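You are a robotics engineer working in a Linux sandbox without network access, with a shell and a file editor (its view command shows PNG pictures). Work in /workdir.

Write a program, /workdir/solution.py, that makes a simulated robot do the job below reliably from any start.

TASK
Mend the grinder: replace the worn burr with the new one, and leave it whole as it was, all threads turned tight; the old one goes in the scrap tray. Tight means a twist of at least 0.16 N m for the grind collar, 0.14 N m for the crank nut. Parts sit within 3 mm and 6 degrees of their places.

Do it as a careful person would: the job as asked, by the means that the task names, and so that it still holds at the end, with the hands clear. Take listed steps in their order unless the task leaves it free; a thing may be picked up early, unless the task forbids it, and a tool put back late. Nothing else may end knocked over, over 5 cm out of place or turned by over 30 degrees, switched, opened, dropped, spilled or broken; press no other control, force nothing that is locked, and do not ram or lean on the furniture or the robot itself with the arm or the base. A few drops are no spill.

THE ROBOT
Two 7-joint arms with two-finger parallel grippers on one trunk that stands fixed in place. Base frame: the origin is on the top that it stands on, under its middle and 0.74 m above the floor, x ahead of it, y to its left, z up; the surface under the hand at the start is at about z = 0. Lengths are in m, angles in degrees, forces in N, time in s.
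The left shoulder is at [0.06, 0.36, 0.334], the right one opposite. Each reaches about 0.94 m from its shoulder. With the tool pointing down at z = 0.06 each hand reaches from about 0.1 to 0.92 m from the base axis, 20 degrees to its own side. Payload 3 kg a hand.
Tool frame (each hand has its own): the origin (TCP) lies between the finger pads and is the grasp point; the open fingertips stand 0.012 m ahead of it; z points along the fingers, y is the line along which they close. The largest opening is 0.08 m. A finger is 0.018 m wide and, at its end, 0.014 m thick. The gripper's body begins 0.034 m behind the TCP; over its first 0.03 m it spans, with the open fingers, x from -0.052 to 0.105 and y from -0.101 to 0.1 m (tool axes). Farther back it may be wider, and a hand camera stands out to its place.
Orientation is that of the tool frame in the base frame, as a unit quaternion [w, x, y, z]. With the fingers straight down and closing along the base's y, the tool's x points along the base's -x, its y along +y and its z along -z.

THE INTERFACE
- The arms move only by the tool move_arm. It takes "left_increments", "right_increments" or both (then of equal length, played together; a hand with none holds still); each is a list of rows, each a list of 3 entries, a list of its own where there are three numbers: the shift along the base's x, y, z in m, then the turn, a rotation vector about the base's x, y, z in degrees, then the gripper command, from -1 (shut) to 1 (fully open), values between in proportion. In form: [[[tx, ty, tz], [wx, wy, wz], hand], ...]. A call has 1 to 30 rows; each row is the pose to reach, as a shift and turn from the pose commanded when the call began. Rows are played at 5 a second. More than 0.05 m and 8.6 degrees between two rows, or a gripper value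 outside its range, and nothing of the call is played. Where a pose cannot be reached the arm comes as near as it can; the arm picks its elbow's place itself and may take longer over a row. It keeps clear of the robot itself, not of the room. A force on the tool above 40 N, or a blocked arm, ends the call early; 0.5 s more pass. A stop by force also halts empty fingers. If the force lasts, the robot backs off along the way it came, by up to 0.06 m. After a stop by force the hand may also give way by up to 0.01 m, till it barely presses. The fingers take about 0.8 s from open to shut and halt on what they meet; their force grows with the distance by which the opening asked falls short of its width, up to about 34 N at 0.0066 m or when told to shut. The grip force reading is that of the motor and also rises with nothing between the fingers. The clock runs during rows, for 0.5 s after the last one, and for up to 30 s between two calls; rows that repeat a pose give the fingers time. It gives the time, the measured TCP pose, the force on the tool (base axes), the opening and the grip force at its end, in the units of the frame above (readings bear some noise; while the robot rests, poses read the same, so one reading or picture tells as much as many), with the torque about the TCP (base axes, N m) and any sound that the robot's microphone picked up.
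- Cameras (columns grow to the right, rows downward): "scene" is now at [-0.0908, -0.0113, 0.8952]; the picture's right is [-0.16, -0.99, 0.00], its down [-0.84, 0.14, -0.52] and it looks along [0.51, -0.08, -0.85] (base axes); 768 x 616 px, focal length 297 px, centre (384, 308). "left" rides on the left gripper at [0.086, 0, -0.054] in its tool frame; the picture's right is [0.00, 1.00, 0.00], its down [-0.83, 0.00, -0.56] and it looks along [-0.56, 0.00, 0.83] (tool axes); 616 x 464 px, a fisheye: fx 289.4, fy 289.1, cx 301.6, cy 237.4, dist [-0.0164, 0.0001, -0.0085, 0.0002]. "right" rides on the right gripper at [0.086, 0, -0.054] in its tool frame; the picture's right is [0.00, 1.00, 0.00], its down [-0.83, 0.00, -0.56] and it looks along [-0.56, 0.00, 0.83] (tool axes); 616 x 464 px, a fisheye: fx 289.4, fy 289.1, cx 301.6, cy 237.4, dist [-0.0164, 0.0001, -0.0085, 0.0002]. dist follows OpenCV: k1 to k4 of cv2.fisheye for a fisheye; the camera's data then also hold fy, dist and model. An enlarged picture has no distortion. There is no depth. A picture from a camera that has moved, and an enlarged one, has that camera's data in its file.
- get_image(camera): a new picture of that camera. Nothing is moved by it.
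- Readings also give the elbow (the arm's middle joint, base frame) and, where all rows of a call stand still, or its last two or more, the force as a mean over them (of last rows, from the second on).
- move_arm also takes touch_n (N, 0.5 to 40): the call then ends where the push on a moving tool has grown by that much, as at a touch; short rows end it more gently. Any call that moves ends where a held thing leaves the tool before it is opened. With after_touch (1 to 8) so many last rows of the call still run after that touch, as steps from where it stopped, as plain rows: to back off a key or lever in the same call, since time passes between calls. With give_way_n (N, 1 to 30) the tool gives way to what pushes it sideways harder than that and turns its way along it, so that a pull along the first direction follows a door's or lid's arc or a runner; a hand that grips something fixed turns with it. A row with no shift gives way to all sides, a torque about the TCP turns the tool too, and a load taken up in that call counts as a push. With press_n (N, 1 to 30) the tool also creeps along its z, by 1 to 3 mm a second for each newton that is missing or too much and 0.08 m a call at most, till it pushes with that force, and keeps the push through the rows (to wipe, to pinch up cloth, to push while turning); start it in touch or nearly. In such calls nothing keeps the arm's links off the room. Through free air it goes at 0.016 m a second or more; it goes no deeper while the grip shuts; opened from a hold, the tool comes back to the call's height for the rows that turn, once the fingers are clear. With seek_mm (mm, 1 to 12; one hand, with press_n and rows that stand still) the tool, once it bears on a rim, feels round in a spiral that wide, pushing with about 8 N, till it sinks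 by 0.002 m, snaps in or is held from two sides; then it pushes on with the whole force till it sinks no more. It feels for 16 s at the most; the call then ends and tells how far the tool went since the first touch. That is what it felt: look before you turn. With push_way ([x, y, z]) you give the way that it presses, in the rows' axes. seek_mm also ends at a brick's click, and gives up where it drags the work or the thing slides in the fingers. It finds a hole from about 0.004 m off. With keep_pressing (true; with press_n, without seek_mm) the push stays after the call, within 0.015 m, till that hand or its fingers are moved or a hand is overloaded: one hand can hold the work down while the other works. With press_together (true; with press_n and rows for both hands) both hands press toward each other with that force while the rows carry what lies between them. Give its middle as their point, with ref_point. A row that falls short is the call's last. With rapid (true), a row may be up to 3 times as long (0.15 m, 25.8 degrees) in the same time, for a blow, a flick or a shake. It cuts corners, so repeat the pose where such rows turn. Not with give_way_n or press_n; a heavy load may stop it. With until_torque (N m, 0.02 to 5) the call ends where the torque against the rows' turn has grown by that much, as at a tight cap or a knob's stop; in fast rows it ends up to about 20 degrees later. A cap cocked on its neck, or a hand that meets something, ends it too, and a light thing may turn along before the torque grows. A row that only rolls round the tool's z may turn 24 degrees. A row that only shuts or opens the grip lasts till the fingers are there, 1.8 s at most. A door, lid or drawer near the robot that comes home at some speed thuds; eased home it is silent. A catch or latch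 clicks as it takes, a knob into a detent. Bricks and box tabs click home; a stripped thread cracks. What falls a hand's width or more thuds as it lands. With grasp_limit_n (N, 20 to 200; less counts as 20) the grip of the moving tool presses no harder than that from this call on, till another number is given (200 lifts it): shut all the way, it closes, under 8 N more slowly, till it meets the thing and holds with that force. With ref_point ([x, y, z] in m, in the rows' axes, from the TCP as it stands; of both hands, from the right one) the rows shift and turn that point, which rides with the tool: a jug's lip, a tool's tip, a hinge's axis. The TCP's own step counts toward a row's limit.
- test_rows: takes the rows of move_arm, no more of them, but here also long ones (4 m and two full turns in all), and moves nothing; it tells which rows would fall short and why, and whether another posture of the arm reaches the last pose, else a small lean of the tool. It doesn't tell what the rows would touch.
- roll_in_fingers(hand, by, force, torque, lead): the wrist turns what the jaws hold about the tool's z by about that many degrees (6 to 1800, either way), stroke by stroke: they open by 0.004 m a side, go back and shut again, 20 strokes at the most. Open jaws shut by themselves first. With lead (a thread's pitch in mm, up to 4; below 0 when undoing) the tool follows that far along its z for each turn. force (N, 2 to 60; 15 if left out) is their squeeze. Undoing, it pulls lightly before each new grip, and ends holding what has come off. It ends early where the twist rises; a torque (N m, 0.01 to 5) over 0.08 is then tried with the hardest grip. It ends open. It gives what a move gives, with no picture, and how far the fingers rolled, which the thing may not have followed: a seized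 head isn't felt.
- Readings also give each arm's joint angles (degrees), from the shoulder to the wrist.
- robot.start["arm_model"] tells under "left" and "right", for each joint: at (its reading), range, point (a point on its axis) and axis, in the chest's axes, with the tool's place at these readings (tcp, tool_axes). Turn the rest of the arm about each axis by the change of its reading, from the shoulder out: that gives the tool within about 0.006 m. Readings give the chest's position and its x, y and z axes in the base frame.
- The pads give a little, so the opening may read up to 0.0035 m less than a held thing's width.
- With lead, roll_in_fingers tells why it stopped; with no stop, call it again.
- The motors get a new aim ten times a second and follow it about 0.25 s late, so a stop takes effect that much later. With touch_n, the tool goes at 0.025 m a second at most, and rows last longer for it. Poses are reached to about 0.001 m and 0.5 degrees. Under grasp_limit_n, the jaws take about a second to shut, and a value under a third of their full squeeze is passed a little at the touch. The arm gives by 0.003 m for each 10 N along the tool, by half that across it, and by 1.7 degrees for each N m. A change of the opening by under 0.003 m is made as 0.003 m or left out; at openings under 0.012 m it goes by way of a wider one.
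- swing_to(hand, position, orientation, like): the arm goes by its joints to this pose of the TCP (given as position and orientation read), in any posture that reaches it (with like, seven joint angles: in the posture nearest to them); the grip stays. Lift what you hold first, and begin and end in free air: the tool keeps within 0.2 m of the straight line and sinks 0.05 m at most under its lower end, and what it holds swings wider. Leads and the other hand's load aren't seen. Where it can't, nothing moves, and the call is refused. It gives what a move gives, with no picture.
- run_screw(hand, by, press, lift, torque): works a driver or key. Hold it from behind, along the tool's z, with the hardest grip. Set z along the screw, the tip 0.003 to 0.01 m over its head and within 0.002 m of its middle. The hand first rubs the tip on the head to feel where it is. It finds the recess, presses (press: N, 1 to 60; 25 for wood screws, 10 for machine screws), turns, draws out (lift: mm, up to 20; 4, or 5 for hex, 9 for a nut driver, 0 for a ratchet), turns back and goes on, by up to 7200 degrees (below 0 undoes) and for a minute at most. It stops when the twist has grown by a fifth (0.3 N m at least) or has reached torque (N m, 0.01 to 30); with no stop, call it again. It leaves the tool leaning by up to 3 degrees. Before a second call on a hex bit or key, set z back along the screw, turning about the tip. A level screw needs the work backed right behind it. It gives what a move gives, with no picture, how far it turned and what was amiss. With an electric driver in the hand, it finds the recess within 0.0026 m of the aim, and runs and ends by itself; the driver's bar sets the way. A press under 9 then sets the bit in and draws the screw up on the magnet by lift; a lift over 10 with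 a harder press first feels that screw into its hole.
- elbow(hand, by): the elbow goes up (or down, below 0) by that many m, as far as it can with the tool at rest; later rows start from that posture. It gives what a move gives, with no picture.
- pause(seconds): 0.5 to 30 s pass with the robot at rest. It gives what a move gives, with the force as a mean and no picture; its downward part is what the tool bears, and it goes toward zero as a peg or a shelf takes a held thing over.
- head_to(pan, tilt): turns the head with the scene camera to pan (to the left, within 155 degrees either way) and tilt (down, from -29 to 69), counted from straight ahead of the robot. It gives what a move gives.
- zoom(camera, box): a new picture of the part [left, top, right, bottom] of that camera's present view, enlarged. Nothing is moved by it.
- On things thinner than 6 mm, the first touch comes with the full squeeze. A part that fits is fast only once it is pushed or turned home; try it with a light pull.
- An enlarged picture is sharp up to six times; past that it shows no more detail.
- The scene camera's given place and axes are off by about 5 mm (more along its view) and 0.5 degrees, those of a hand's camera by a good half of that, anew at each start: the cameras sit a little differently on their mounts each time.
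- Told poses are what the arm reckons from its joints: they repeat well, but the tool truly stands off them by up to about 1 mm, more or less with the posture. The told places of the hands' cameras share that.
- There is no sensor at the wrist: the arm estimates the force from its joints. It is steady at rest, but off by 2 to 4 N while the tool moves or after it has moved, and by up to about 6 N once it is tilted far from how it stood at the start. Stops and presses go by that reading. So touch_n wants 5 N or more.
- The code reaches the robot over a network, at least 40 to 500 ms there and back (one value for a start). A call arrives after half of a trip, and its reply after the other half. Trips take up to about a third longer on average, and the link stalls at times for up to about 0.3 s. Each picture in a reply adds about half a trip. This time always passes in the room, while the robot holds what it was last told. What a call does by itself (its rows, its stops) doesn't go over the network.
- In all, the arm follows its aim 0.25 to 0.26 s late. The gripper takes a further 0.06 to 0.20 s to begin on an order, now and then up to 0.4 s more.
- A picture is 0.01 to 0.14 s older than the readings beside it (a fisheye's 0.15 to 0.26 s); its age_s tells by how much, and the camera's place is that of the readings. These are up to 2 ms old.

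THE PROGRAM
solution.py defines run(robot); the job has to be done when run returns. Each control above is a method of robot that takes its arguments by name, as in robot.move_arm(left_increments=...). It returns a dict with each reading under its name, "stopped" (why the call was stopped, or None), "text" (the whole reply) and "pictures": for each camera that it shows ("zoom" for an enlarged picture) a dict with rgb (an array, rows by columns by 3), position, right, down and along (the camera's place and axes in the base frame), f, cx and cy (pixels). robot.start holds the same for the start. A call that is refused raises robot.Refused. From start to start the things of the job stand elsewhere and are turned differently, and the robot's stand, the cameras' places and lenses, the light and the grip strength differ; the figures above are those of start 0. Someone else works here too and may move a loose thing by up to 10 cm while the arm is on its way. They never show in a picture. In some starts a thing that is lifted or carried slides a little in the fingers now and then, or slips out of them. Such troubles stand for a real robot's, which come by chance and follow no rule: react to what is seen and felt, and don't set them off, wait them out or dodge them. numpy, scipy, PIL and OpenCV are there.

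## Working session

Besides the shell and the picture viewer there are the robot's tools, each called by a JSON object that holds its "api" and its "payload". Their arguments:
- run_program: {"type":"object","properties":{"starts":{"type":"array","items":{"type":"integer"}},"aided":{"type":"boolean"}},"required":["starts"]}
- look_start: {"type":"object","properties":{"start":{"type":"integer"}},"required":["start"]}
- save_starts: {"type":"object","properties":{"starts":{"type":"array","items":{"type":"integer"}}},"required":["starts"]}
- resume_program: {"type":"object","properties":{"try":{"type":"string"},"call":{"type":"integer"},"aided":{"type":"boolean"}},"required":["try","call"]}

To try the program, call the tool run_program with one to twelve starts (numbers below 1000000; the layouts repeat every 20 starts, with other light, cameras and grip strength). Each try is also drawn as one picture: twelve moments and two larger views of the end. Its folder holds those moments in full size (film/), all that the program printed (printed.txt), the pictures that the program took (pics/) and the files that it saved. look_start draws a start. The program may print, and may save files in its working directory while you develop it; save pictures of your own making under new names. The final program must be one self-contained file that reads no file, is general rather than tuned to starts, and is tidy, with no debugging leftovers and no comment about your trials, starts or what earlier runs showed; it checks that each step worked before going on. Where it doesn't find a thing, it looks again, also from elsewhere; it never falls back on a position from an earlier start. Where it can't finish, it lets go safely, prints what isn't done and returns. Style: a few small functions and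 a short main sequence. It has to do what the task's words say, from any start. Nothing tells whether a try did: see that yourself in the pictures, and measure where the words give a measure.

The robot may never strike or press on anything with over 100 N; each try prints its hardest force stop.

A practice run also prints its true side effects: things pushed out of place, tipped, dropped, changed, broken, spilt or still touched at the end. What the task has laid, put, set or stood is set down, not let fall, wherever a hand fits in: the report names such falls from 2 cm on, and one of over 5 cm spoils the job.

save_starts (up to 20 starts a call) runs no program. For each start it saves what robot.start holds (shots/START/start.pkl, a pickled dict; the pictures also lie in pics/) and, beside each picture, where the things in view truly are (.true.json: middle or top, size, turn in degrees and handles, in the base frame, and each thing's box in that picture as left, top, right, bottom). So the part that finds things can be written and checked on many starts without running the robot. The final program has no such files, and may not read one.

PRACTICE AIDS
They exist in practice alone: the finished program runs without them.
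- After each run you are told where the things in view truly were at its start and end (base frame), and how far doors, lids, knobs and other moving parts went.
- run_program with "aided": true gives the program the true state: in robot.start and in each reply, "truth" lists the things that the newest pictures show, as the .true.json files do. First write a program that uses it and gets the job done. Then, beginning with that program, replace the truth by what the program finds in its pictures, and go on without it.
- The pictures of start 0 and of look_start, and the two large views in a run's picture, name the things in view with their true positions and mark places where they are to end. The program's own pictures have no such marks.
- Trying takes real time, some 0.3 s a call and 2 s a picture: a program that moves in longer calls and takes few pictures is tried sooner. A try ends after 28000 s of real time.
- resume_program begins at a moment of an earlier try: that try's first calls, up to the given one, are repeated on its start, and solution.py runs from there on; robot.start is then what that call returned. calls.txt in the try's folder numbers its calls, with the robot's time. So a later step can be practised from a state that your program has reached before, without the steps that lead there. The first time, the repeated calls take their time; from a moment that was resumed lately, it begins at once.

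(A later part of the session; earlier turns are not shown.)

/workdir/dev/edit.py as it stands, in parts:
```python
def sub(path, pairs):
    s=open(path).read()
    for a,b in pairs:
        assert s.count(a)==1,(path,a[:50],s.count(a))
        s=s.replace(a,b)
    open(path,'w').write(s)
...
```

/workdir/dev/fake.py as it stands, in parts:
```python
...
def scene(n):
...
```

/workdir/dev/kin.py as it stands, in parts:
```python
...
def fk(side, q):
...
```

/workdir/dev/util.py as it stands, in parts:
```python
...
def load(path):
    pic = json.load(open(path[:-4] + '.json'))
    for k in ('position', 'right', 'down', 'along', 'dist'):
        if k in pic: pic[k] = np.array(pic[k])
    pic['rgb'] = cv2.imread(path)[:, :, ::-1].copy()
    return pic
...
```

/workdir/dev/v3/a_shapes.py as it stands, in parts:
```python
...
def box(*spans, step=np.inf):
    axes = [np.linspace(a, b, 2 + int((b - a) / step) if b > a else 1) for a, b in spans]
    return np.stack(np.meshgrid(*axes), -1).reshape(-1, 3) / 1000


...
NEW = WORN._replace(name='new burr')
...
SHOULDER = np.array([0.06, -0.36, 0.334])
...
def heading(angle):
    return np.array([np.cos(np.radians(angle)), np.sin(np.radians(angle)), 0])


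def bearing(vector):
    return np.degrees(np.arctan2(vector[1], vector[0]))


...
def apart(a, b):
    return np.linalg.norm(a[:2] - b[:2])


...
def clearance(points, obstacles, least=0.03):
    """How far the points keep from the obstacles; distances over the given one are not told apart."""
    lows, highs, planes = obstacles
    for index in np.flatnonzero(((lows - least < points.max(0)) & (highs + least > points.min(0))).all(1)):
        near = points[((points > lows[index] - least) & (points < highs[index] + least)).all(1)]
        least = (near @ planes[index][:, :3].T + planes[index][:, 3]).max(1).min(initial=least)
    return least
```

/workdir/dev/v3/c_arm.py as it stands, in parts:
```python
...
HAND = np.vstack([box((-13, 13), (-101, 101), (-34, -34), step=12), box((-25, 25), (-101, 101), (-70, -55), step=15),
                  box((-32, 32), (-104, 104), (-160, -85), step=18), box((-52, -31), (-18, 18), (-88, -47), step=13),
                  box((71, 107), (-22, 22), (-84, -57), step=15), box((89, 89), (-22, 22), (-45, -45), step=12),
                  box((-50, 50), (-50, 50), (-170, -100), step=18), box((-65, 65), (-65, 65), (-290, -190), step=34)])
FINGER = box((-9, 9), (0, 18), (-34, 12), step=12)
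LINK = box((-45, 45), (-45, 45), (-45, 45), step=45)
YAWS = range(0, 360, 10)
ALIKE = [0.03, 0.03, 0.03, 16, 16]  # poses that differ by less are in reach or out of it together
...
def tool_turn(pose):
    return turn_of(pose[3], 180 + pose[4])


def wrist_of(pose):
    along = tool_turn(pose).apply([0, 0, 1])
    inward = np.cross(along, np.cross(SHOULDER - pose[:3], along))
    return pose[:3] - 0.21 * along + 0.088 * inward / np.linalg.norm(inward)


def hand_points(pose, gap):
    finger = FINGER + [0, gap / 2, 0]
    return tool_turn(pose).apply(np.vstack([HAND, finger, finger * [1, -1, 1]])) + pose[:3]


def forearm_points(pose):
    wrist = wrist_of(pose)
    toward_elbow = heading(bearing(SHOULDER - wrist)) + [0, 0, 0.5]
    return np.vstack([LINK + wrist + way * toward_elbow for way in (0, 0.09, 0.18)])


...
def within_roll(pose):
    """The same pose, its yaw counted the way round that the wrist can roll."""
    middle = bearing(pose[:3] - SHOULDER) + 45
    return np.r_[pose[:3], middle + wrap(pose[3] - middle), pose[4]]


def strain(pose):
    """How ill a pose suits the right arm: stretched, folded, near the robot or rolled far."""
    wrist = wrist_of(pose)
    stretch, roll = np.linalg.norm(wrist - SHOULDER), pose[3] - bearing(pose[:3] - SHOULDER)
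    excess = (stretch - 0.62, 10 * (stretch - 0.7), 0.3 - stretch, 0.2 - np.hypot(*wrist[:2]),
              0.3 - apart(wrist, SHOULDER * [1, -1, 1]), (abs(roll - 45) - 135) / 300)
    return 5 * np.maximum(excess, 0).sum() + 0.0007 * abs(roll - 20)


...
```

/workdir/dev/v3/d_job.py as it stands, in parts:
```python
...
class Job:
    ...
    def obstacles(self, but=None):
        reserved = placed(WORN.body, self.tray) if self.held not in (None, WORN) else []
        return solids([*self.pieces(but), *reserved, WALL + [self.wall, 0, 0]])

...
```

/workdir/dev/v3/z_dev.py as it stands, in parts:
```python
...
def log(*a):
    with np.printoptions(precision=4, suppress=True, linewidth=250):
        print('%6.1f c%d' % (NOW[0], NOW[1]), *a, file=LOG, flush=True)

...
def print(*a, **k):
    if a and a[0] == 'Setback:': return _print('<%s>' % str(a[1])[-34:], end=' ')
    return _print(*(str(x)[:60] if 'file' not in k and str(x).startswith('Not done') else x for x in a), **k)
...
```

```bash
cd /workdir; cat dev/v3/z_dev.py dev/v3/z_drop.py dev/v3/z_flip.py; cat dev/lib.py dev/edit.py
```

```text
# ================================================================ dev only
import functools, time as _time, traceback
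LOG = open('log.txt', 'w')
NOW = [0.0, 0, 0]
TRUTH = {}
ELBOW = []
NAMES = {'crank': 'grinder crank', 'hopper': 'copper hopper'}
def log(*a):
    with np.printoptions(precision=4, suppress=True, linewidth=250):
        print('%6.1f c%d' % (NOW[0], NOW[1]), *a, file=LOG, flush=True)

def show(v):
    if isinstance(v, Part): return v.name
    if isinstance(v, Spot): return 'Spot(%s ypr%s %.2f)' % (np.round(v.place * 1000, 1), np.round([facing(v), np.degrees(np.arccos(np.clip(v.turn.apply([0, 0, 1])[2], -1, 1))), bearing(v.turn.apply([0, 0, 1]))], 1), v.score)
    if isinstance(v, np.ndarray) and v.size < 7: return str(np.round(v, 4).tolist())
    if isinstance(v, (tuple,)) and not hasattr(v, '_fields'): return '(' + ' '.join(map(show, v)) + ')'
    if isinstance(v, (int, float, bool, np.floating)): return '%.4g' % v
    return '' if v is None else '.'

class Proxy:
    def __init__(self, robot): self.r, self.start, self.Refused = robot, robot.start, robot.Refused
    def __getattr__(self, name):
        def call(**kw):
            NOW[1] += 1
            r = getattr(self.r, name)(**kw)
            NOW[0] = r.get('time', NOW[0]); NOW[2] += len(r.get('pictures') or {})
            for t in r.get('truth', []): TRUTH[t['name']] = t
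            if 'right_elbow' in r: ELBOW.append(r['right_elbow'] + r['right_joint angles'])
            opts = {k: v for k, v in kw.items() if not k.endswith('increments')}
            extra = [l for l in r['text'].split('\n') if l.startswith(('heard', 'the right', 'row'))]
            if name == 'move_arm' and (opts or extra or r['stopped']):
                log('     move', opts, (r['stopped'] or '')[:75], [e[:110] for e in extra], np.array(r['right_position']), np.array(r['right_force']), 'Tz', r['right_torque'][2], 'gap', r['right_finger_gap'])
            if name == 'test_rows' and not r['text'].startswith('every'): log('     test', r['text'][:130].replace('\n', ' '))
            if name in ('get_image', 'zoom'):
                p = list(r['pictures'].values())[0]
                log('     pic', NOW[2], name, 'tcp', np.array(JOB[0].arm.position), 'mount', JOB[0].eyes.mount)
            return r
        return call

import pickle
KEPT = []
_picture = Eyes.picture
def picture(self, centre, half):
    p = _picture(self, centre, half); LAST[0] = {k: v for k, v in p.items() if k != 'rgb'}; LAST[0]['n'] = NOW[2]
    return p
Eyes.picture = picture
LAST = [None]
def keep(name, part, a, out):
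    plain = lambda x: (x.place, x.turn.as_quat(), x.score) if isinstance(x, Spot) else x
    KEPT.append(dict(kind=name, part=part.name, args=[plain(x) for x in a[2:]], out=plain(out), pic=LAST[0], call=NOW[1], truth=TRUTH.get(NAMES.get(part.name, part.name))))
    pickle.dump(KEPT, open('kept.pkl', 'wb'))
_strays = View.strays
def strays(self, known, wall):
    out = _strays(self, known, wall)
    KEPT.append(dict(kind='strays', known=known, wall=wall, out=out, pic=LAST[0], call=NOW[1], corner=self.corner, truth=dict(TRUTH)))
    log('   strays', [np.round(p[:2] * 1000).tolist() for p in out][:12])
    return out
View.strays = strays

def traced(owner, name, before=False):
    f = getattr(owner, name) if isinstance(owner, type) else owner[name]
    @functools.wraps(f)
    def g(*a, **k):
        args = ' '.join(show(x) for x in a if show(x) != '.')
        if before: log('>>', name, args)
        t0 = _time.process_time()
        try: out = f(*a, **k)
        except Setback as e:
            log('!!', name, args, e, JOB[0].arm.position, JOB[0].arm.pose[3:]); raise
        if not before:
            part = next((x for x in a if isinstance(x, Part)), None)
            if name in ('find', 'recognise'): keep(name, part, a, out)
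            t = part and TRUTH.get(NAMES.get(part.name, part.name))
            log('  ', name, args, '->', show(out), '[%.1fs]' % (_time.process_time() - t0), 'TRUE %s' % [t['centre'], t['yaw'], t['tilt'], t['foot_top_z']] if t and name in ('find', 'recognise') else '')
        return out
    if isinstance(owner, type): setattr(owner, name, g)
    else: owner[name] = g

for n in 'survey remove scrap mount withdraw free_hand locate locate_tray align park insert tighten unscrew grasp'.split(): traced(Job, n, True)
for n in 'choose twist landing'.split(): traced(Job, n)
traced(Arm, 'swing', True)
for n in 'find recognise calibrate'.split(): traced(Eyes, n)
traced(globals(), 'read_scene')
JOB = [None]
_print = print
def print(*a, **k):
    if a and a[0] == 'Setback:': return _print('<%s>' % str(a[1])[-34:], end=' ')
    return _print(*(str(x)[:60] if 'file' not in k and str(x).startswith('Not done') else x for x in a), **k)
_init = Job.__init__
def _remember(self, robot): JOB[0] = self; _init(self, robot)
Job.__init__ = _remember
_run = run
def run(robot):
    try: _run(Proxy(robot))
    except Exception: log(traceback.format_exc()); print(traceback.format_exc()[-400:])
    np.save('elbow.npy', np.array(ELBOW)); log('elbow lowest', min(ELBOW, key=lambda e: e[2]))
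    log('END', TRUTH.get('mill scrap'), show(JOB[0].tray))


# ================================================================ dev only: open the fingers in mid-carry to practise the recovery
RNG = np.random.default_rng()
FUMBLE = dict(left=None, count=0)
_grasp, _move = Job.grasp, Arm.move
def grasp(self, part):
    FUMBLE['left'] = RNG.uniform(0.03, 0.3) if RNG.random() < 0.3 and FUMBLE['count'] < 5 else None
    return _grasp(self, part)
def move(self, pose, gap=None, step=0.04):
    job = JOB[0]
    if job.held and FUMBLE['left'] is not None:
        far = np.linalg.norm((pose - self.pose)[:3])
        if far > FUMBLE['left']:
            poses = line(self.pose, pose, step=step)
            n = max(0, int(len(poses) * FUMBLE['left'] / far) - 1)
            FUMBLE['left'], shut = None, self.gap; FUMBLE['count'] += 1
            some = (poses + [pose] * 3)[:n + 3]
            log('FUMBLE', job.held.name, some[n + 1])
            print('[%s]' % job.held.name[-6:], end=' ')
            self.play(some, [shut] * n + [min(0.08, self.opening + 0.02)] * 3)
            self.fingers(min(0.08, job.width + 0.02)); self.fingers(shut)
            raise Setback('fumbled')
        FUMBLE['left'] -= far
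    return _move(self, pose, gap, step)
Job.grasp, Arm.move = grasp, move


# ================================================================ dev only: turn parts over to get pictures and practise the righting
def flip(job, part):
    global grips
    job.upset = True
    job.locate(part)
    spot = job.spots[part]; up = spot.turn.apply([0, 0, 1]); real = grips
    opts = [(0, p) for c, p in real(part, spot) if p[4] == 55 and (upright(spot) or up @ heading(p[3]) < -0.95 * np.hypot(*up[:2]))]
    grips = lambda *a: opts
    try: job.grasp(part)
    finally: grips = real
    job.lift()
    z = max(-bounds(part.body, job.carried(np.array([0, 0, 0, 0, -35])))[0][2], depth(-35))
    job.landing = lambda: (z, -35)
    try: job.park()
    finally: del job.landing

def views(job, part):
    place = middle_of(part, job.spots[part]) * [1, 1, 0]; top = np.vstack(part.body)[:, 2].max()
    for back, by, tilt in (0, 0.045, 45), (0.04, 0.08, 45), (0.04, 0.15, 20), (0.0, 0.05, 10):
        with suppress(Setback):
            job.travel(job.choose([(0, np.r_[(place + back * heading(y))[:2], top + by, y, tilt]) for y in YAWS], open_gap(part), 0.012), open_gap(part))
            job.eyes.recognise(part, part.rests, place)

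def _run(robot):
    job = Job(robot)
    job.manages(job.survey); job.manages(job.locate, NEW)
    for part in STACK:
        job.manages(job.remove, part)
        if part is CRANK: continue
        name = NAMES.get(part.name, part.name); tilts = []
        try:
            if part in (NUT, RING): views(job, part)
            flip(job, part); flip(job, part); views(job, part)
            tilts.append(TRUTH[name]['tilt'])
        except Setback as e: log('FLIP failed', e)
        job.upset = True
        ok = job.manages(lambda: (job.take(part), job.park()))
        job.manages(job.locate, part)
        tilts.append(TRUTH[name]['tilt'])
        log('RESULT', part.name, ok, tilts)
        print(part.name[-6:], int(ok), tilts, end='; ')
import sys, pickle, glob, json, time, os
sys.path.insert(0,'/workdir/dev')
exec(''.join(open('/workdir/dev/v3/'+f).read() for f in ('a_shapes.py','b_view.py','c_arm.py','d_job.py')))
from util import load, save
from index import index
np.set_printoptions(precision=2,suppress=True,linewidth=220)
P={'crank nut':NUT,'grinder crank':CRANK,'hopper cover':COVER,'copper hopper':HOPPER,'grind collar':COLLAR,'grinding ring':RING,'worn burr':WORN,'new burr':NEW}
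def frame(p): return np.array([p['right'],p['down'],p['along']]).T
def fix(p,t): return dict(p,position=p['position']+frame(p)@t)
def draw(v,shape,spot,size=300):
    im=np.clip(v.rgb,0,255).astype(np.uint8); k=size/im.shape[0]
    im=cv2.resize(im,(size,size),interpolation=cv2.INTER_CUBIC)
    for pc in placed(shape,spot):
        cv2.polylines(im,[cv2.convexHull(np.int32(((v.pixels(pc)+0.5)*k-0.5)*16))],True,(0,255,255),1,cv2.LINE_AA,4)
    return im
def sheet(path,ims,cols):
    ims=list(ims)+[ims[0]*0]*(-len(ims)%cols)
    save(path,np.vstack([np.hstack(ims[i:i+cols]) for i in range(0,len(ims),cols)]))
def label(im,t): cv2.putText(im,t,(3,12),0,0.42,(255,255,0),1,cv2.LINE_AA); return im
MOUNT=np.array([0,-0.0411,-0.093])
def loadz(d):
    p=load(d['zoom']); q=load(d['full'])
    p['position']=d['tcp']+(p['position']-q['position'])+frame(p)@MOUNT
    return p
def kept(run):
    files=sorted((f for f in glob.glob(run+'/pics/*.png') if not os.path.basename(f).startswith('000')),key=lambda p:int(os.path.basename(p).split('_')[0]))
    out=pickle.load(open(run+'/kept.pkl','rb'))
    for k in out: k['file']=files[k['pic']['n']-1]; k['run']=run
    return out
def pic_of(k): return dict(k['pic'],rgb=cv2.imread(k['file'])[:,:,::-1].copy())
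def spot_of(t): return Spot(t[0],Rotation.from_quat(t[1]),t[2])
PN={p.name:p for p in P.values()}
def lean_of(s): return np.degrees(np.arccos(np.clip(s.turn.apply([0,0,1])[2],-1,1)))
def sub(path, pairs):
    s=open(path).read()
    for a,b in pairs:
        assert s.count(a)==1,(path,a[:50],s.count(a))
        s=s.replace(a,b)
    open(path,'w').write(s)
def between(path,a,b,new):
    s=open(path).read(); i=s.index(a); j=s.index(b,i); open(path,'w').write(s[:i]+new+s[j:])
```

```bash
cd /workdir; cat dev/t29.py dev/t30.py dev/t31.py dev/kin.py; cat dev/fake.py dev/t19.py
```

```text
from lib import *
import kin
rows=[]
for f in sorted(glob.glob('/workdir/runs/02[3-9]_*/elbow.npy')):
    e=np.load(f); last=None
    for q in e[:,3:]:
        if last is not None and abs(q-last).max()<6: continue
        last=q; t,R,pts,ax=kin.fk('right',q)
        yaw=np.degrees(np.arctan2(-R[0,1],R[1,1])); tilt=np.degrees(np.arctan2(R[2,0],-R[2,2]))
        rows.append(np.r_[t,yaw,tilt,q,pts[3],pts[5],int(f[14:17]),int(f[23:25])])
np.save('t29.npy',np.array(rows)); print(len(rows))
from lib import *
D=np.load('t29.npy'); pose,q,E,W=D[:,:5],D[:,5:12],D[:,12:15],D[:,15:18]
print('upper',np.linalg.norm(E-SHOULDER,axis=1).mean(),'fore',np.linalg.norm(E-W,axis=1).mean())
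def elbow_of(w):
    d=np.linalg.norm(w-SHOULDER); u=(w-SHOULDER)/d; a=min((0.327**2-0.393**2+d*d)/(2*d),0.327)
    v=np.array([0,0,1])-u*u[2]; return SHOULDER+a*u+np.sqrt(max(0.327**2-a*a,0))*v/np.linalg.norm(v)
def model(p):
    z=tool_turn(p).apply([0,0,1]); P=p[:3]-0.21*z; w=P
    for i in range(3):
        b=elbow_of(w)-P; i_=b-z*(b@z); w=P+0.088*i_/np.linalg.norm(i_)
    f=w-elbow_of(w)
    return w,elbow_of(w),np.degrees(np.arccos(f@z/np.linalg.norm(f)))
M=[model(p) for p in pose]; Wm=np.array([m[0] for m in M]); Em=np.array([m[1] for m in M]); bend=np.array([m[2] for m in M])
Wo=np.array([wrist_of(p) for p in pose])
lean=np.array([np.degrees(np.arcsin(-tool_turn(p).apply([0,0,1])@heading(bearing(SHOULDER-p[:3])))) for p in pose])
print('lean toward shoulder: n, old W err p50/95/max | new W err | elbow err | elbow dz min | q6 min/med')
for a in range(-70,60,10):
    k=(lean>=a)&(lean<a+10)&(pose[:,2]<0.25)
    if k.sum(): print(a,k.sum(),*(np.round(np.percentile(np.linalg.norm(x[k]-y[k],axis=1),[50,95,100])*1000) for x,y in((Wo,W),(Wm,W),(Em,E))),np.round(np.percentile((E-Em)[k,2]*1000,[0,5])),np.round(np.percentile(q[k,5],[0,50])))
err=np.linalg.norm(Em-E,axis=1)
print('elbow err by |q3|',[(a,int(((abs(q[:,2])>=a)&(abs(q[:,2])<a+20)).sum()),np.round(np.median(err[(abs(q[:,2])>=a)&(abs(q[:,2])<a+20)]),3)) for a in range(0,160,20)])
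from lib import *
D=np.load('t29.npy'); pose,q,E,W=D[:,:5],D[:,5:12],D[:,12:15],D[:,15:18]
u=W-SHOULDER; d=np.linalg.norm(u,axis=1); u/=d[:,None]
v=np.array([0,0,1])-u*u[:,2:]; v/=np.linalg.norm(v,axis=1)[:,None]; l=np.cross(v,u)
sw=np.degrees(np.arctan2(((E-SHOULDER)*l).sum(1),((E-SHOULDER)*v).sum(1)))
b=np.array([bearing(p[:3]-SHOULDER) for p in pose]); roll=wrap(pose[:,3]-b-45)+45
side=pose[:,4]*np.sin(np.radians(roll)); out=pose[:,4]*np.cos(np.radians(roll))
low=pose[:,2]<0.26
for name,k in ('nominal',low&(D[:,18]>=24)&(D[:,18]<=25)),('all',low):
    print(name,k.sum(),np.percentile(sw[k],[0,1,5,25,50,75,95,99,100]).round())
    for a in range(-60,60,15):
        kk=k&(side>=a)&(side<a+15)
        if kk.sum()>3: print('  side',a,kk.sum(),np.percentile(sw[kk],[1,10,50,90,99]).round())
    for a in np.arange(0.2,0.75,0.1):
        kk=k&(d>=a)&(d<a+0.1)
        if kk.sum()>3: print('  stretch %.1f'%a,kk.sum(),np.percentile(sw[kk],[1,10,50,90,99]).round())
    for a in range(-135,225,45):
        kk=k&(roll>=a)&(roll<a+45)
        if kk.sum()>3: print('  roll',a,kk.sum(),np.percentile(sw[kk],[1,10,50,90,99]).round())
import numpy as np, pickle
from scipy.spatial.transform import Rotation as Rot
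from scipy.optimize import least_squares
S = pickle.load(open('/workdir/shots/1/start.pkl', 'rb'))
CH = np.array(S['chest position'])
def down(yaw=0.0, pitch=0.0):
    return Rot.from_euler('z', yaw, degrees=True) * Rot.from_euler('y', 180 + pitch, degrees=True)
def rod(a, t):
    K = np.array([[0,-a[2],a[1]],[a[2],0,-a[0]],[-a[1],a[0],0]])
    return np.eye(3) + np.sin(t)*K + (1-np.cos(t))*K@K
def fk(side, q):
    m = S['arm_model'][side]
    R = np.eye(3); t = np.zeros(3); pts = []; axs = []
    for i in range(7):
        a = np.array(m['axis'][i]); a = a/np.linalg.norm(a); p = np.array(m['point'][i])
        pts.append(R@p + t + CH); axs.append(R@a)
        Ri = rod(a, np.radians(q[i] - m['at'][i]))
        t = R@(p - Ri@p) + t; R = R@Ri
    return R@np.array(m['tcp']) + t + CH, R@np.array(m['tool_axes']).T, np.array(pts), np.array(axs)
def ik(side, p, Rg, q0, center=0.3, it=150):
    rng = np.array(S['arm_model'][side]['range']); mid = rng.mean(1); half = (rng[:,1]-rng[:,0])/2
    q = np.array(q0, float); Rg = Rg.as_matrix()
    for k in range(it):
        t, R, pts, axs = fk(side, q)
        e = np.r_[p - t, Rot.from_matrix(Rg@R.T).as_rotvec()*0.3]
        J = np.vstack([np.cross(axs, t - pts).T, axs.T*0.3])
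        Ji = J.T@np.linalg.inv(J@J.T + 1e-4*np.eye(6))
        u = (q - mid)/half
        dq = Ji@e + (np.eye(7) - Ji@J)@(-center*u**5 - 0.02*np.radians(q)*np.array([0,0,1,0,0,0,0]))*(k < it-10)
        dq = np.clip(dq, -0.2, 0.2)
        q = np.clip(q + np.degrees(dq), rng[:,0], rng[:,1])
    return q, np.linalg.norm(e), np.min(np.minimum(q - rng[:,0], rng[:,1] - q)), pts
if __name__ == '__main__':
    np.set_printoptions(precision=2, suppress=True, linewidth=200)
    for c in ([0.27,0.05],[0.42,-0.1],[0.27,-0.1]):
      for side, yaws in (('left', range(-90, -300, -30)), ('right', range(60, 290, 30))):
        q = S['arm_model'][side]['at']
        q,_,_,_ = ik(side, np.array(c+[0.2]), down(yaws[0], 0), q)
        for y in yaws:
            q, e, mg, pts = ik(side, np.array(c+[0.106]), down(y, 45), q)
            print(c, side, y, q.round(0), 'err %.3f margin %.0f' % (e, mg), 'elbow', pts[3], 'wrist', pts[5])
# offline planner harness
from lib import *
import kin
class FakeArm:
    def __init__(s): s.pose=HOME.copy(); s.gap=0.08; s.joints=np.zeros(7); s.tests=0
    def reaches(s,corners):
        s.tests+=1
        for p in corners:
            w=wrist_of(p); d=np.linalg.norm(w-SHOULDER); roll=p[3]-bearing(p[:3]-SHOULDER)
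            if d>0.712 or d<0.17 or np.hypot(*w[:2])<0.13 or not -115<roll<205 or apart(w,SHOULDER*[1,-1,1])<0.2: return False
        return True
def scene(n):
    T={t['name']:t for f in glob.glob('/workdir/shots/%d/pics/*.true.json'%n)+glob.glob('/workdir/shots/%d/*.true.json'%n) for t in (lambda j:j if isinstance(j,list) else j.get('things',j.get('truth',[])))(json.load(open(f)))}
    job=Job.__new__(Job); job.arm=FakeArm(); job.held=None; job.upset=False; job.barred=[]
    job.axis=np.array(T['hopper cover']['centre'])*[1,1,0]; job.wall=job.axis[0]+0.42; job.crank_yaw=-90
    tr=T['mill scrap']; job.tray=Spot(np.array(tr.get('centre',tr.get('top')))*[1,1,0],turn_of(tr['yaw']))
    lf=T['leaflet']
    job.fixtures=ROBOT_FEET+placed(LEAFLET_ROOM,Spot(np.array(lf['centre'])*[1,1,0],turn_of(lf['yaw']+90)))+placed(GRINDER_ROOM,Spot(job.axis))
    job.spots={p:job.seat(p) for p in STACK+[WORN]}; job.spots[NEW]=Spot(np.array(T['new burr']['centre'])*[1,1,0])
    def set_down(pose):
        job.spots[job.held]=job.carried(pose); job.held=None; job.arm.pose=raised(pose,0.05)
    job.set_down=set_down
    return job
def hold(job,part,pose):
    spot=job.spots.pop(part); inv=tool_turn(pose).inv()
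    job.held=part; job.grip=Spot(inv.apply(spot.place-pose[:3]),inv*spot.turn); job.arm.pose=at_height(pose,0.23) if job.over_post(pose) else raised(pose,0.05)
def resting(part,xy,yaw,rest):
    t=turn_of(yaw,*rest); lo,hi=bounds(part.body,Spot(np.zeros(3),t)); return Spot(np.r_[xy[:2]-(lo+hi)[:2]/2,-lo[2]],t)
def settle(part,spot):
    best=max((resting(part,middle_of(part,spot),y,r) for r in part.rests for y in range(0,360,5)),key=lambda s:s.turn.apply([0,0,1])@spot.turn.apply([0,0,1])+(s.turn.apply([1,0,0])@spot.turn.apply([1,0,0]) if part is CRANK else 0))
    return best
from fake import *
from multiprocessing import Pool
def work(n):
    rng=np.random.default_rng(n); job=scene(n); out=[]
    for part in STACK+[WORN]:
        src=job.spots[part]
        hold(job,part,np.r_[src.place+[0,0,part.hold],90,part.tilt]); job.held=None
        for trial in range(2):
            keep=dict(job.spots); O=job.obstacles()
            while True:
                xy=job.axis+abs(rng.normal(0.1,0.1))*heading(rng.uniform(0,360))
                s=resting(part,xy,rng.uniform(0,360),part.rests[rng.integers(1,len(part.rests))])
                pts=np.vstack(placed(part.body,s)); pts=np.vstack([pts,(pts+pts.mean(0))/2]); pts[:,2]=np.maximum(pts[:,2],0.002)
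                if clearance(pts,O)>-0.001: break
            job.spots[part]=s; job.arm.pose=np.r_[0.38,-0.05,0.37,60,20]; seq=''; t0=time.time(); job.arm.tests=0
            try:
                for i in range(6):
                    G=list(grips(part,job.spots[part])); job.arm.pose=job.viewpoint(part,job.spots[part])
                    pose=job.choose(G,open_gap(part),0.012,but=part)
                    c=min(c for c,g in G if np.allclose(within_roll(g),pose)); seq+='U' if c==0 else 'G' if c<1 else 'r'
                    if c==0: break
                    hold(job,part,pose); seq+='.'; job.park(); job.spots[part]=settle(part,job.spots[part])
            except Setback:
                seq+='X'; pickle.dump(dict(n=n,part=part.name,spots={p.name:tuple(s) for p,s in job.spots.items()},pose=job.arm.pose,held=bool(job.held),grip=tuple(job.grip),first=tuple(s)),open('/workdir/dev/cases/%d_%s_%d.pkl'%(n,part.name[-5:].strip().replace(' ',''),trial),'wb'))
            out.append((n,part.name,round(lean_of(s)),np.round((xy-job.axis)[:2]*1000),np.round(xy[:2]*1000),seq,round(time.time()-t0,1),job.arm.tests))
            job.spots=keep; job.held=None
        job.spots[part]=src; hold(job,part,np.r_[src.place+[0,0,part.hold],90,part.tilt])
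        if part is not WORN: job.park()
    return out
if __name__=='__main__':
    import collections
    N=sorted(int(os.path.basename(d)) for d in glob.glob('/workdir/shots/*'))[:20]
    with Pool(2) as pool: R=sum(pool.map(work,N[:int(sys.argv[1])],1),[])
    pickle.dump(R,open('t19.pkl','wb'))
    for name in [p.name for p in STACK+[WORN]]:
        print(name,dict(collections.Counter(r[5] for r in R if r[1]==name)))
    print('time',np.percentile([r[6] for r in R],[50,90,100]),'tests',np.percentile([r[7] for r in R],[50,90,100]))
    for r in R:
        if not r[5].endswith('U'): print(*r)
```

```bash
cd /workdir; cat dev/t33.py dev/t34.py dev/t27.py dev/t32.py
```

```text
from lib import *
ims=[]
for name in sys.argv[1:]:
  for run in sorted(glob.glob('/workdir/runs/026_*')):
    K=[k for k in kept(run) if k['kind']=='recognise' and k['part']==name and k['truth']]
    inv=[k for k in K if k['truth']['tilt']>150 and np.hypot(*(np.array(k['truth']['centre'])[:2]-k['args'][1][:2]))<0.02]
    up=[k for k in K if k['truth']['tilt']<10 and np.hypot(*(np.array(k['truth']['centre'])[:2]-k['args'][1][:2]))<0.02]
    if not inv: continue
    for k in (up[:2]+[up[0]]*2)[:2]+(inv[:4]+[inv[0]]*3)[:4]:
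        p=pic_of(k); c=np.array(k['truth']['centre']); part=PN[name]
        v=View(p,c,part.width*0.85,part.width*1.7/210); im=np.uint8(255*(np.clip(v.rgb,0,255)/255)**0.7)[:210,:210].copy()
        ims.append(label(im,'%s t%d -> %d %.2f'%(run[-2:],k['truth']['tilt'],lean_of(spot_of(k['out'])),k['out'][2])))
sheet('out.png',ims,6)
from lib import *
def samples(name,runs='02[3-9]'):
  for run in sorted(glob.glob('/workdir/runs/%s_*'%runs)):
    if not os.path.exists(run+'/kept.pkl'): continue
    for k in kept(run):
        if k['kind'] in('recognise','find') and k['part']==name and k['truth'] and k['truth']['foot_top_z'][0]<0.003:
            t=k['truth']['tilt']; s=spot_of(k['out'])
            if (t>170 or t<5) and apart(np.array(k['truth']['centre']),middle_of(PN[name],s))<0.004 and np.linalg.norm(k['pic']['position']-k['truth']['centre'])<0.27: yield k,t>90
if __name__=='__main__':
  for name,top in ('grinding ring',0.030),('crank nut',0.0155):
    part=PN[name]; out={0:[],1:[]}
    for k,inv in samples(name,'026'):
        p=pic_of(k); c=middle_of(part,spot_of(k['out']))*[1,1,0]
        if np.degrees(np.arctan2(apart(p['position'],c),p['position'][2]))>14: continue
        s=match(p,[disc(part.width*500,top*1000)] if name[0]=='g' else [disc(3.8,top*1000)],[Spot(c)],0.003,0.00015)
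        r=np.arange(2,24,0.1)/1000; a=np.linspace(0,2*np.pi,180,endpoint=False)
        P3=s.place+np.dstack([np.outer(np.cos(a),r),np.outer(np.sin(a),r),np.full((180,len(r)),top)])
        im=cv2.remap(p['rgb'],project(p,P3).astype(np.float32),None,cv2.INTER_CUBIC).astype(float).sum(2)
        g=abs(np.gradient(im,axis=1)).mean(0); pk=[i for i in range(3,len(r)-3) if g[i]==g[i-3:i+4].max()]
        pk=sorted(sorted(pk,key=lambda i:-g[i])[:4])
        out[int(inv)].append((k['run'][-2:],[(round(r[i]*1000,1),round(g[i],1)) for i in pk]))
    for inv in 0,1:
        print(name,'inverted' if inv else 'upright',len(out[inv]))
        for o in out[inv][::max(1,len(out[inv])//7)][:8]: print('   ',o[0],' '.join('%s(%s)'%x for x in o[1]))
from fake import *
N=sorted(int(os.path.basename(d)) for d in glob.glob('/workdir/shots/*'))[:20]
rng=np.random.default_rng(0)
for n in N:
  out=[]
  for trial in range(4):
    job=scene(n); job.spots={NEW:job.spots[NEW]}
    if trial:
        O=job.obstacles(NEW)
        while True:
            p=job.spots[NEW].place+rng.uniform(0.03,0.1)*heading(rng.uniform(0,360))
            if clearance((p+[0,0,0.01])[None],O)>0.016: break
        job.spots[NEW]=Spot(p)
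    job.arm.pose=np.r_[0.38,-0.05,0.37,60,20]; part=NEW; seq=''; at=np.round((job.spots[NEW].place-job.axis)[:2]*1000)
    try:
        for i in range(4):
            G=list(grips(part,job.spots[part])); job.arm.pose=v=job.viewpoint(part,job.spots[part])
            pose=job.choose(G,open_gap(part),0.012,but=part)
            c=min(c for c,g in G if np.allclose(within_roll(g),pose)); seq+=('U' if c==0 else 'G' if c<1 else 'r')+'(%d,%d,%d)'%(pose[2]*1000,pose[3],pose[4])
            if c==0: break
            hold(job,part,pose); job.park(); job.spots[part]=settle(part,job.spots[part])
    except Setback: seq+='X'+str(at)
    out.append(seq)
  print(n,out)
import sys,re,numpy as np
run,a,b=sys.argv[1],int(sys.argv[2]),int(sys.argv[3]); last=None; n=0
for l in open('/workdir/runs/%s/log.txt'%run):
    m=re.match(r'\s*[\d.]+ c(\d+)',l)
    if not m or not a<=int(m.group(1))<=b or ' pic ' in l: continue
    if '     test ' in l:
        n+=1
        if n>2: continue
    else:
        if n>2: print('   ... %d failed tests'%n)
        n=0
    print(l.rstrip()[:int(sys.argv[4]) if len(sys.argv)>4 else 200])
```

```bash
cd /workdir/dev; ls ../shots | tr '\n' ' '; for e in "73 786 792" "76 965 971" "76 1103 1109" "79 926 932" "80 366 373"; do set -- $e; echo "== $e"; python t32.py 026_start$1 $2 $3 230; done
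```

```text
0 1 10 1020 1021 1022 1023 1024 1025 1026 1027 1028 1029 1030 1031 1032 1033 1034 1035 1036 1037 1038 1039 11 12 13 14 15 16 17 18 19 2 3 4 5 6 7 8 9 == 73 786 792
 839.9 c791      move {} stopped in row 3 (right hand): the arm was blocked (forearm on something ou ['the right forearm leant on something, up to 47 N'] [0.3376 0.2267 0.1883] [ 1.4 -1.4 -0.2] Tz 0.2 gap 0.0779
 839.9 c791 !! grasp grind collar stopped in row 3 (right hand): the arm was blocked (forearm on something outside); the commanded pose is now the measured one [0.3376 0.2267 0.1883] [250.0653  55.2174]
 839.9 c791 FLIP failed stopped in row 3 (right hand): the arm was blocked (forearm on something outside); the commanded pose is now the measured one
 839.9 c791 >> free_hand
== 76 965 971
 984.3 c970      move {} stopped in row 1 (right hand): the arm was blocked (forearm on something ou ['the right forearm leant on something, up to 42 N'] [0.5049 0.2283 0.06  ] [ 1.5 -0.6 -1.3] Tz -0.01 gap 0.0574
 984.3 c970 !! park  stopped in row 1 (right hand): the arm was blocked (forearm on something outside); the commanded pose is now the measured one [0.5049 0.2283 0.06  ] [ 92.8299 -35.4156]
 984.3 c970 FLIP failed stopped in row 1 (right hand): the arm was blocked (forearm on something outside); the commanded pose is now the measured one
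 984.3 c970 >> free_hand
== 76 1103 1109
1116.8 c1104 >> park
1116.8 c1105    choose 0.062 0.025 -> [0.4295, 0.2757, 0.0244, 119.8302, -35.0] [1.3s]
1122.1 c1108      move {} stopped in row 12 (right hand): the force on the tool passed its limit at 4 ['the right forearm leant on something, up to 17 N'] [0.4377 0.2638 0.076 ] [ 1.4  0.3 -2.7] Tz -0.09 gap 0.0408
1122.1 c1108 !! park  stopped in row 12 (right hand): the force on the tool passed its limit at 40 N (the readings are from after the stop); the commanded pose is now the measured one [0.4377 0.2638 0.076 ] [124.3086 -20.0887]
1122.1 c1108 FLIP failed stopped in row 12 (right hand): the force on the tool passed its limit at 40 N (the readings are from after the stop); the commanded pose is now the measured one
1122.1 c1108 >> free_hand
== 79 926 932
1237.0 c931      move {'touch_n': 10} stopped in row 1 (right hand): the arm was blocked (forearm on something ou ['the right forearm leant on something, up to 27 N'] [0.5819 0.1068 0.0626] [ 2.  -1.9 -0.5] Tz 0.36 gap 0.062
1237.0 c931 !! grasp grinding ring stopped in row 1 (right hand): the arm was blocked (forearm on something outside); the commanded pose is now the measured one [0.5819 0.1068 0.0626] [266.2488  55.2624]
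1237.0 c931 FLIP failed stopped in row 1 (right hand): the arm was blocked (forearm on something outside); the commanded pose is now the measured one
1237.0 c931 >> free_hand
== 80 366 373
 438.2 c372      move {'touch_n': 10} stopped in row 2 (right hand): the arm was blocked; the commanded pose is n ['the right forearm leant on something, up to 36 N'] [ 0.4277 -0.3114  0.0332] [1.5 1.9 3.5] Tz -0.02 gap 0.0769
 438.2 c372 !! grasp hopper cover stopped in row 2 (right hand): the arm was blocked; the commanded pose is now the measured one [ 0.4277 -0.3114  0.0332] [209.7476  55.3155]
 438.2 c372 FLIP failed stopped in row 2 (right hand): the arm was blocked; the commanded pose is now the measured one
 438.2 c372 >> free_hand
```

```bash
cd /workdir/dev; cp -r v3 v3_before_forearm; cat > e40.py <<'EOF'
from edit import *
sub('v3/a_shapes.py',[("def bearing(vector):","def unit(vector):\n    return vector / np.linalg.norm(vector)\n\n\ndef bearing(vector):")])
sub('v3/c_arm.py',[
("LINK = box((-45, 45), (-45, 45), (-45, 45), step=45)\n",
 "FOREARM = np.vstack([box((-50, 50), (-60, 125), (-45, 45), step=50), box((-170, -90), (-45, 110), (-45, 45), step=55),\n                     box((-390, -215), (-55, 55), (-55, 55), step=60)])\nUPPER_LENGTH, FORE_LENGTH = 0.327, 0.393\n"),
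('''def wrist_of(pose):
    along = tool_turn(pose).apply([0, 0, 1])
    inward = np.cross(along, np.cross(SHOULDER - pose[:3], along))
    return pose[:3] - 0.21 * along + 0.088 * inward / np.linalg.norm(inward)
''','''def pointing(pose):
    tilt = np.radians(pose[4])
    return -np.sin(tilt) * heading(pose[3]) - [0, 0, np.cos(tilt)]


def across(vector, axis):
    return vector - axis * (vector @ axis)


def wrist_of(pose, elbow=SHOULDER):
    along = pointing(pose)
    return pose[:3] - 0.21 * along + 0.088 * unit(across(elbow - pose[:3], along))


def elbow_of(wrist):
    """Where the elbow is, since the arm carries it high."""
    stretch, along = np.linalg.norm(wrist - SHOULDER), unit(wrist - SHOULDER)
    out = np.clip((UPPER_LENGTH ** 2 - FORE_LENGTH ** 2 + stretch ** 2) / (2 * stretch), -UPPER_LENGTH, UPPER_LENGTH)
    return SHOULDER + out * along + np.sqrt(UPPER_LENGTH ** 2 - out ** 2) * unit(across(np.eye(3)[2], along))
'''),
('''    wrist = wrist_of(pose)
    toward_elbow = heading(bearing(SHOULDER - wrist)) + [0, 0, 0.5]
    return np.vstack([LINK + wrist + way * toward_elbow for way in (0, 0.09, 0.18)])
''','''    wrist = wrist_of(pose, elbow_of(wrist_of(pose)))
    ahead = unit(wrist - elbow_of(wrist))
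    left = unit(np.cross(ahead, pointing(pose)))
    return wrist + FOREARM @ [ahead, left, np.cross(ahead, left)]
'''),
('''    """How ill a pose suits the right arm: stretched, folded, near the robot or rolled far."""
    wrist = wrist_of(pose)
    stretch, roll = np.linalg.norm(wrist - SHOULDER), pose[3] - bearing(pose[:3] - SHOULDER)
    excess = (stretch - 0.62, 10 * (stretch - 0.7), 0.3 - stretch, 0.2 - np.hypot(*wrist[:2]),
              0.3 - apart(wrist, SHOULDER * [1, -1, 1]), (abs(roll - 45) - 135) / 300)
''','''    """How ill a pose suits the right arm: stretched, folded, near the robot, rolled far or leaning back."""
    wrist = wrist_of(pose)
    stretch, roll = np.linalg.norm(wrist - SHOULDER), pose[3] - bearing(pose[:3] - SHOULDER)
    excess = (stretch - 0.62, 10 * (stretch - 0.7), 0.3 - stretch, 0.2 - np.hypot(*wrist[:2]),
              0.3 - apart(wrist, SHOULDER * [1, -1, 1]), (abs(roll - 40) - 125) / 30,
              (-pose[4] * np.cos(np.radians(roll)) - 20) / 20)
'''),
])
EOF
python e40.py; cat > t35.py <<'EOF'
from fake import *
ev={73:[0.3376,0.2267,0.1883,250,55.2],76:[0.5049,0.2283,0.06,92.8,-35.4],96:[0.4377,0.2638,0.076,124.3,-20.1],79:[0.5819,0.1068,0.0626,266.2,55.3],80:[0.4277,-0.3114,0.0332,209.7,55.3]}
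for n,p in ev.items():
    job=scene(n%20); p=within_roll(np.array(p)); job.spots.pop(NEW)
    print(n,'clear fore %.3f hand %.3f strain %.2f'%(clearance(forearm_points(p),job.obstacles(),0.1),clearance(hand_points(p,0.06),job.obstacles(),0.1),strain(p)),p)
D=np.load('t29.npy'); D=D[(D[:,18]>=24)&(D[:,18]<=25)&(D[:,2]<0.3)]
S={n:scene(n) for n in range(20)}
for j in S.values(): j.spots.pop(NEW)
O={n:j.obstacles() for n,j in S.items()}
c=np.array([clearance(forearm_points(d[:5]),O[int(d[19])%20],0.1) for d in D])
print(len(c),np.percentile(c,[0,0.1,1,5,25]).round(3))
for i in np.argsort(c)[:12]: print(D[i,18:],D[i,:5],round(c[i],3))
t=time.time(); [strain(d[:5]) for d in D[:2000]]; print((time.time()-t)/2000); t=time.time(); [forearm_points(d[:5]) for d in D[:2000]]; print((time.time()-t)/2000, len(FOREARM), len(HAND))
EOF
python t35.py
```

```text
73 clear fore 0.100 hand 0.085 strain 12.24 [  0.34   0.23   0.19 250.    55.2 ]
76 clear fore 0.060 hand 0.060 strain 1.80 [  0.5    0.23   0.06  92.8  -35.4 ]
96 clear fore 0.089 hand 0.089 strain 0.03 [  0.44   0.26   0.08 124.3  -20.1 ]
79 clear fore 0.076 hand 0.043 strain 14.92 [  0.58   0.11   0.06 266.2   55.3 ]
80 clear fore 0.093 hand 0.028 strain 14.37 [  0.43  -0.31   0.03 209.7   55.3 ]
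4298 [-0.    0.    0.02  0.05  0.07]
[25. 70.] [   0.37    0.29    0.15 -139.78   45.01] -0.004
[25. 69.] [ 0.24 -0.24  0.02 -4.97 45.23] -0.001
[25. 64.] [ 0.33 -0.21  0.02 50.04 45.17] 0.001
[25. 69.] [ 0.24 -0.24  0.02 -5.7  45.14] 0.001
[25. 64.] [ 0.33 -0.21  0.02 49.86 45.17] 0.001
[25. 64.] [ 0.33 -0.21  0.02 50.04 44.97] 0.001
[25. 64.] [ 0.33 -0.21  0.02 49.72 44.74] 0.002
[25. 64.] [ 0.33 -0.21  0.03 48.48 45.08] 0.002
[25. 64.] [ 0.33 -0.21  0.03 48.5  45.02] 0.003
[25. 64.] [ 0.33 -0.21  0.03 48.43 44.87] 0.003
[25. 71.] [ 0.29 -0.28  0.03 49.92 45.07] 0.003
[24. 57.] [ 0.37 -0.32  0.03 50.02 44.63] 0.005
2.6176095008850096e-05
0.00010115933418273926 132 1145
```

```bash
cd /workdir/dev; cat > t36.py <<'EOF'
from fake import *
ev=[(73,[0.3376,0.2267,0.1883,250,55.2]),(76,[0.5049,0.2283,0.06,92.8,-35.4]),(76,[0.4377,0.2638,0.076,124.3,-20.1]),(79,[0.5819,0.1068,0.0626,266.2,55.3]),(80,[0.4277,-0.3114,0.0332,209.7,55.3])]
for n,p in ev:
    job=scene(n%20); p=np.array(p); e=np.load('../runs/026_start%d/elbow.npy'%n)
    F=[kin.fk('right',q) for q in e[:,3:]]; i=np.argmin([np.linalg.norm(f[0]-p[:3]) for f in F]); t,R,pts,ax=F[i]
    w=wrist_of(p,elbow_of(wrist_of(p)))
    print(n,'q',e[i,3:],'\n   true elbow',pts[3],'wrist',pts[5],'model',elbow_of(w),w,'axis',job.axis,'leaflet',np.vstack(job.fixtures[3:4]).mean(0),'tray',job.tray.place)
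    print('  ',[l[:200] for l in open('../runs/026_start%d/log.txt'%n) if 'read_scene' in l][0])
EOF
python t36.py
```

```text
73 q [ 163.7  -90.6  -97.9  124.6 -140.9   45.7 -119.9] 
   true elbow [ 0.39 -0.37  0.32] wrist [0.34 0.02 0.27] model [ 0.13 -0.18  0.6 ] [0.25 0.12 0.37] axis [ 0.32 -0.1   0.  ] leaflet [ 0.5  -0.4   0.14] tray [0.45 0.06 0.  ]
      8.8 c6    read_scene  -> (0.734 Spot([ 323.  -102.8    0. ] ypr[0. 0. 0.] 0.79) Spot([449.4  55.1   0. ] ypr[78.  0.  0.] 0.56) Spot([ 507.9 -401.3    0. ] ypr[-6.  0.  0.] 0.36)) [2.9s] 

76 q [  4.4  70.2  51.1  94.2 -52.7  17.5 -22.3] 
   true elbow [ 0.37 -0.27  0.39] wrist [0.48 0.04 0.18] model [ 0.24 -0.14  0.49] [0.42 0.09 0.22] axis [0.27 0.   0.  ] leaflet [ 0.42 -0.33  0.14] tray [0.2  0.23 0.  ]
      8.8 c6    read_scene  -> (0.686 Spot([270.9  -6.8   0. ] ypr[2. 0. 0.] 0.83) Spot([200.2 224.1   0. ] ypr[68.  0.  0.] 0.70) Spot([ 427.  -339.3    0. ] ypr[2. 0. 0.] 0.40)) [3.1s] 

76 q [  6.5  83.1  72.1  83.6 -66.8  57.7 -42.7] 
   true elbow [ 0.37 -0.25  0.35] wrist [0.46 0.12 0.25] model [ 0.23 -0.12  0.49] [0.41 0.15 0.27] axis [0.27 0.   0.  ] leaflet [ 0.42 -0.33  0.14] tray [0.2  0.23 0.  ]
      8.8 c6    read_scene  -> (0.686 Spot([270.9  -6.8   0. ] ypr[2. 0. 0.] 0.83) Spot([200.2 224.1   0. ] ypr[68.  0.  0.] 0.70) Spot([ 427.  -339.3    0. ] ypr[2. 0. 0.] 0.40)) [3.1s] 

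79 q [   4.2   75.5   35.9   65.6 -142.9  -32.  -106.8] 
   true elbow [ 0.38 -0.29  0.35] wrist [ 0.65 -0.08  0.16] model [ 0.28 -0.19  0.51] [ 0.5  -0.03  0.22] axis [ 0.32 -0.1   0.  ] leaflet [ 0.52 -0.46  0.14] tray [0.3 0.1 0. ]
     10.6 c6    read_scene  -> (0.746 Spot([ 321.2 -100.2    0. ] ypr[0. 0. 0.] 0.85) Spot([304.2 106.1   0. ] ypr[112.   0.   0.] 0.68) Spot([ 529.5 -467.1    0. ] ypr[22.  0.  0.] 0.31)) [3.0s] 

80 q [-117.2   95.2   43.8  152.2 -163.6   23.4 -145.3] 
   true elbow [-0.03 -0.66  0.25] wrist [ 0.27 -0.46  0.09] model [ 0.24 -0.36  0.61] [ 0.31 -0.36  0.22] axis [ 0.37 -0.1   0.  ] leaflet [ 0.59 -0.37  0.14] tray [0.29 0.09 0.  ]
      8.7 c6    read_scene  -> (0.786 Spot([370.1 -96.7   0. ] ypr[0. 0. 0.] 0.82) Spot([287.2  89.1   0. ] ypr[90.  0.  0.] 0.59) Spot([ 598.  -367.3    0. ] ypr[-18.   0.   0.] 0.38)) [3.1s] 
```

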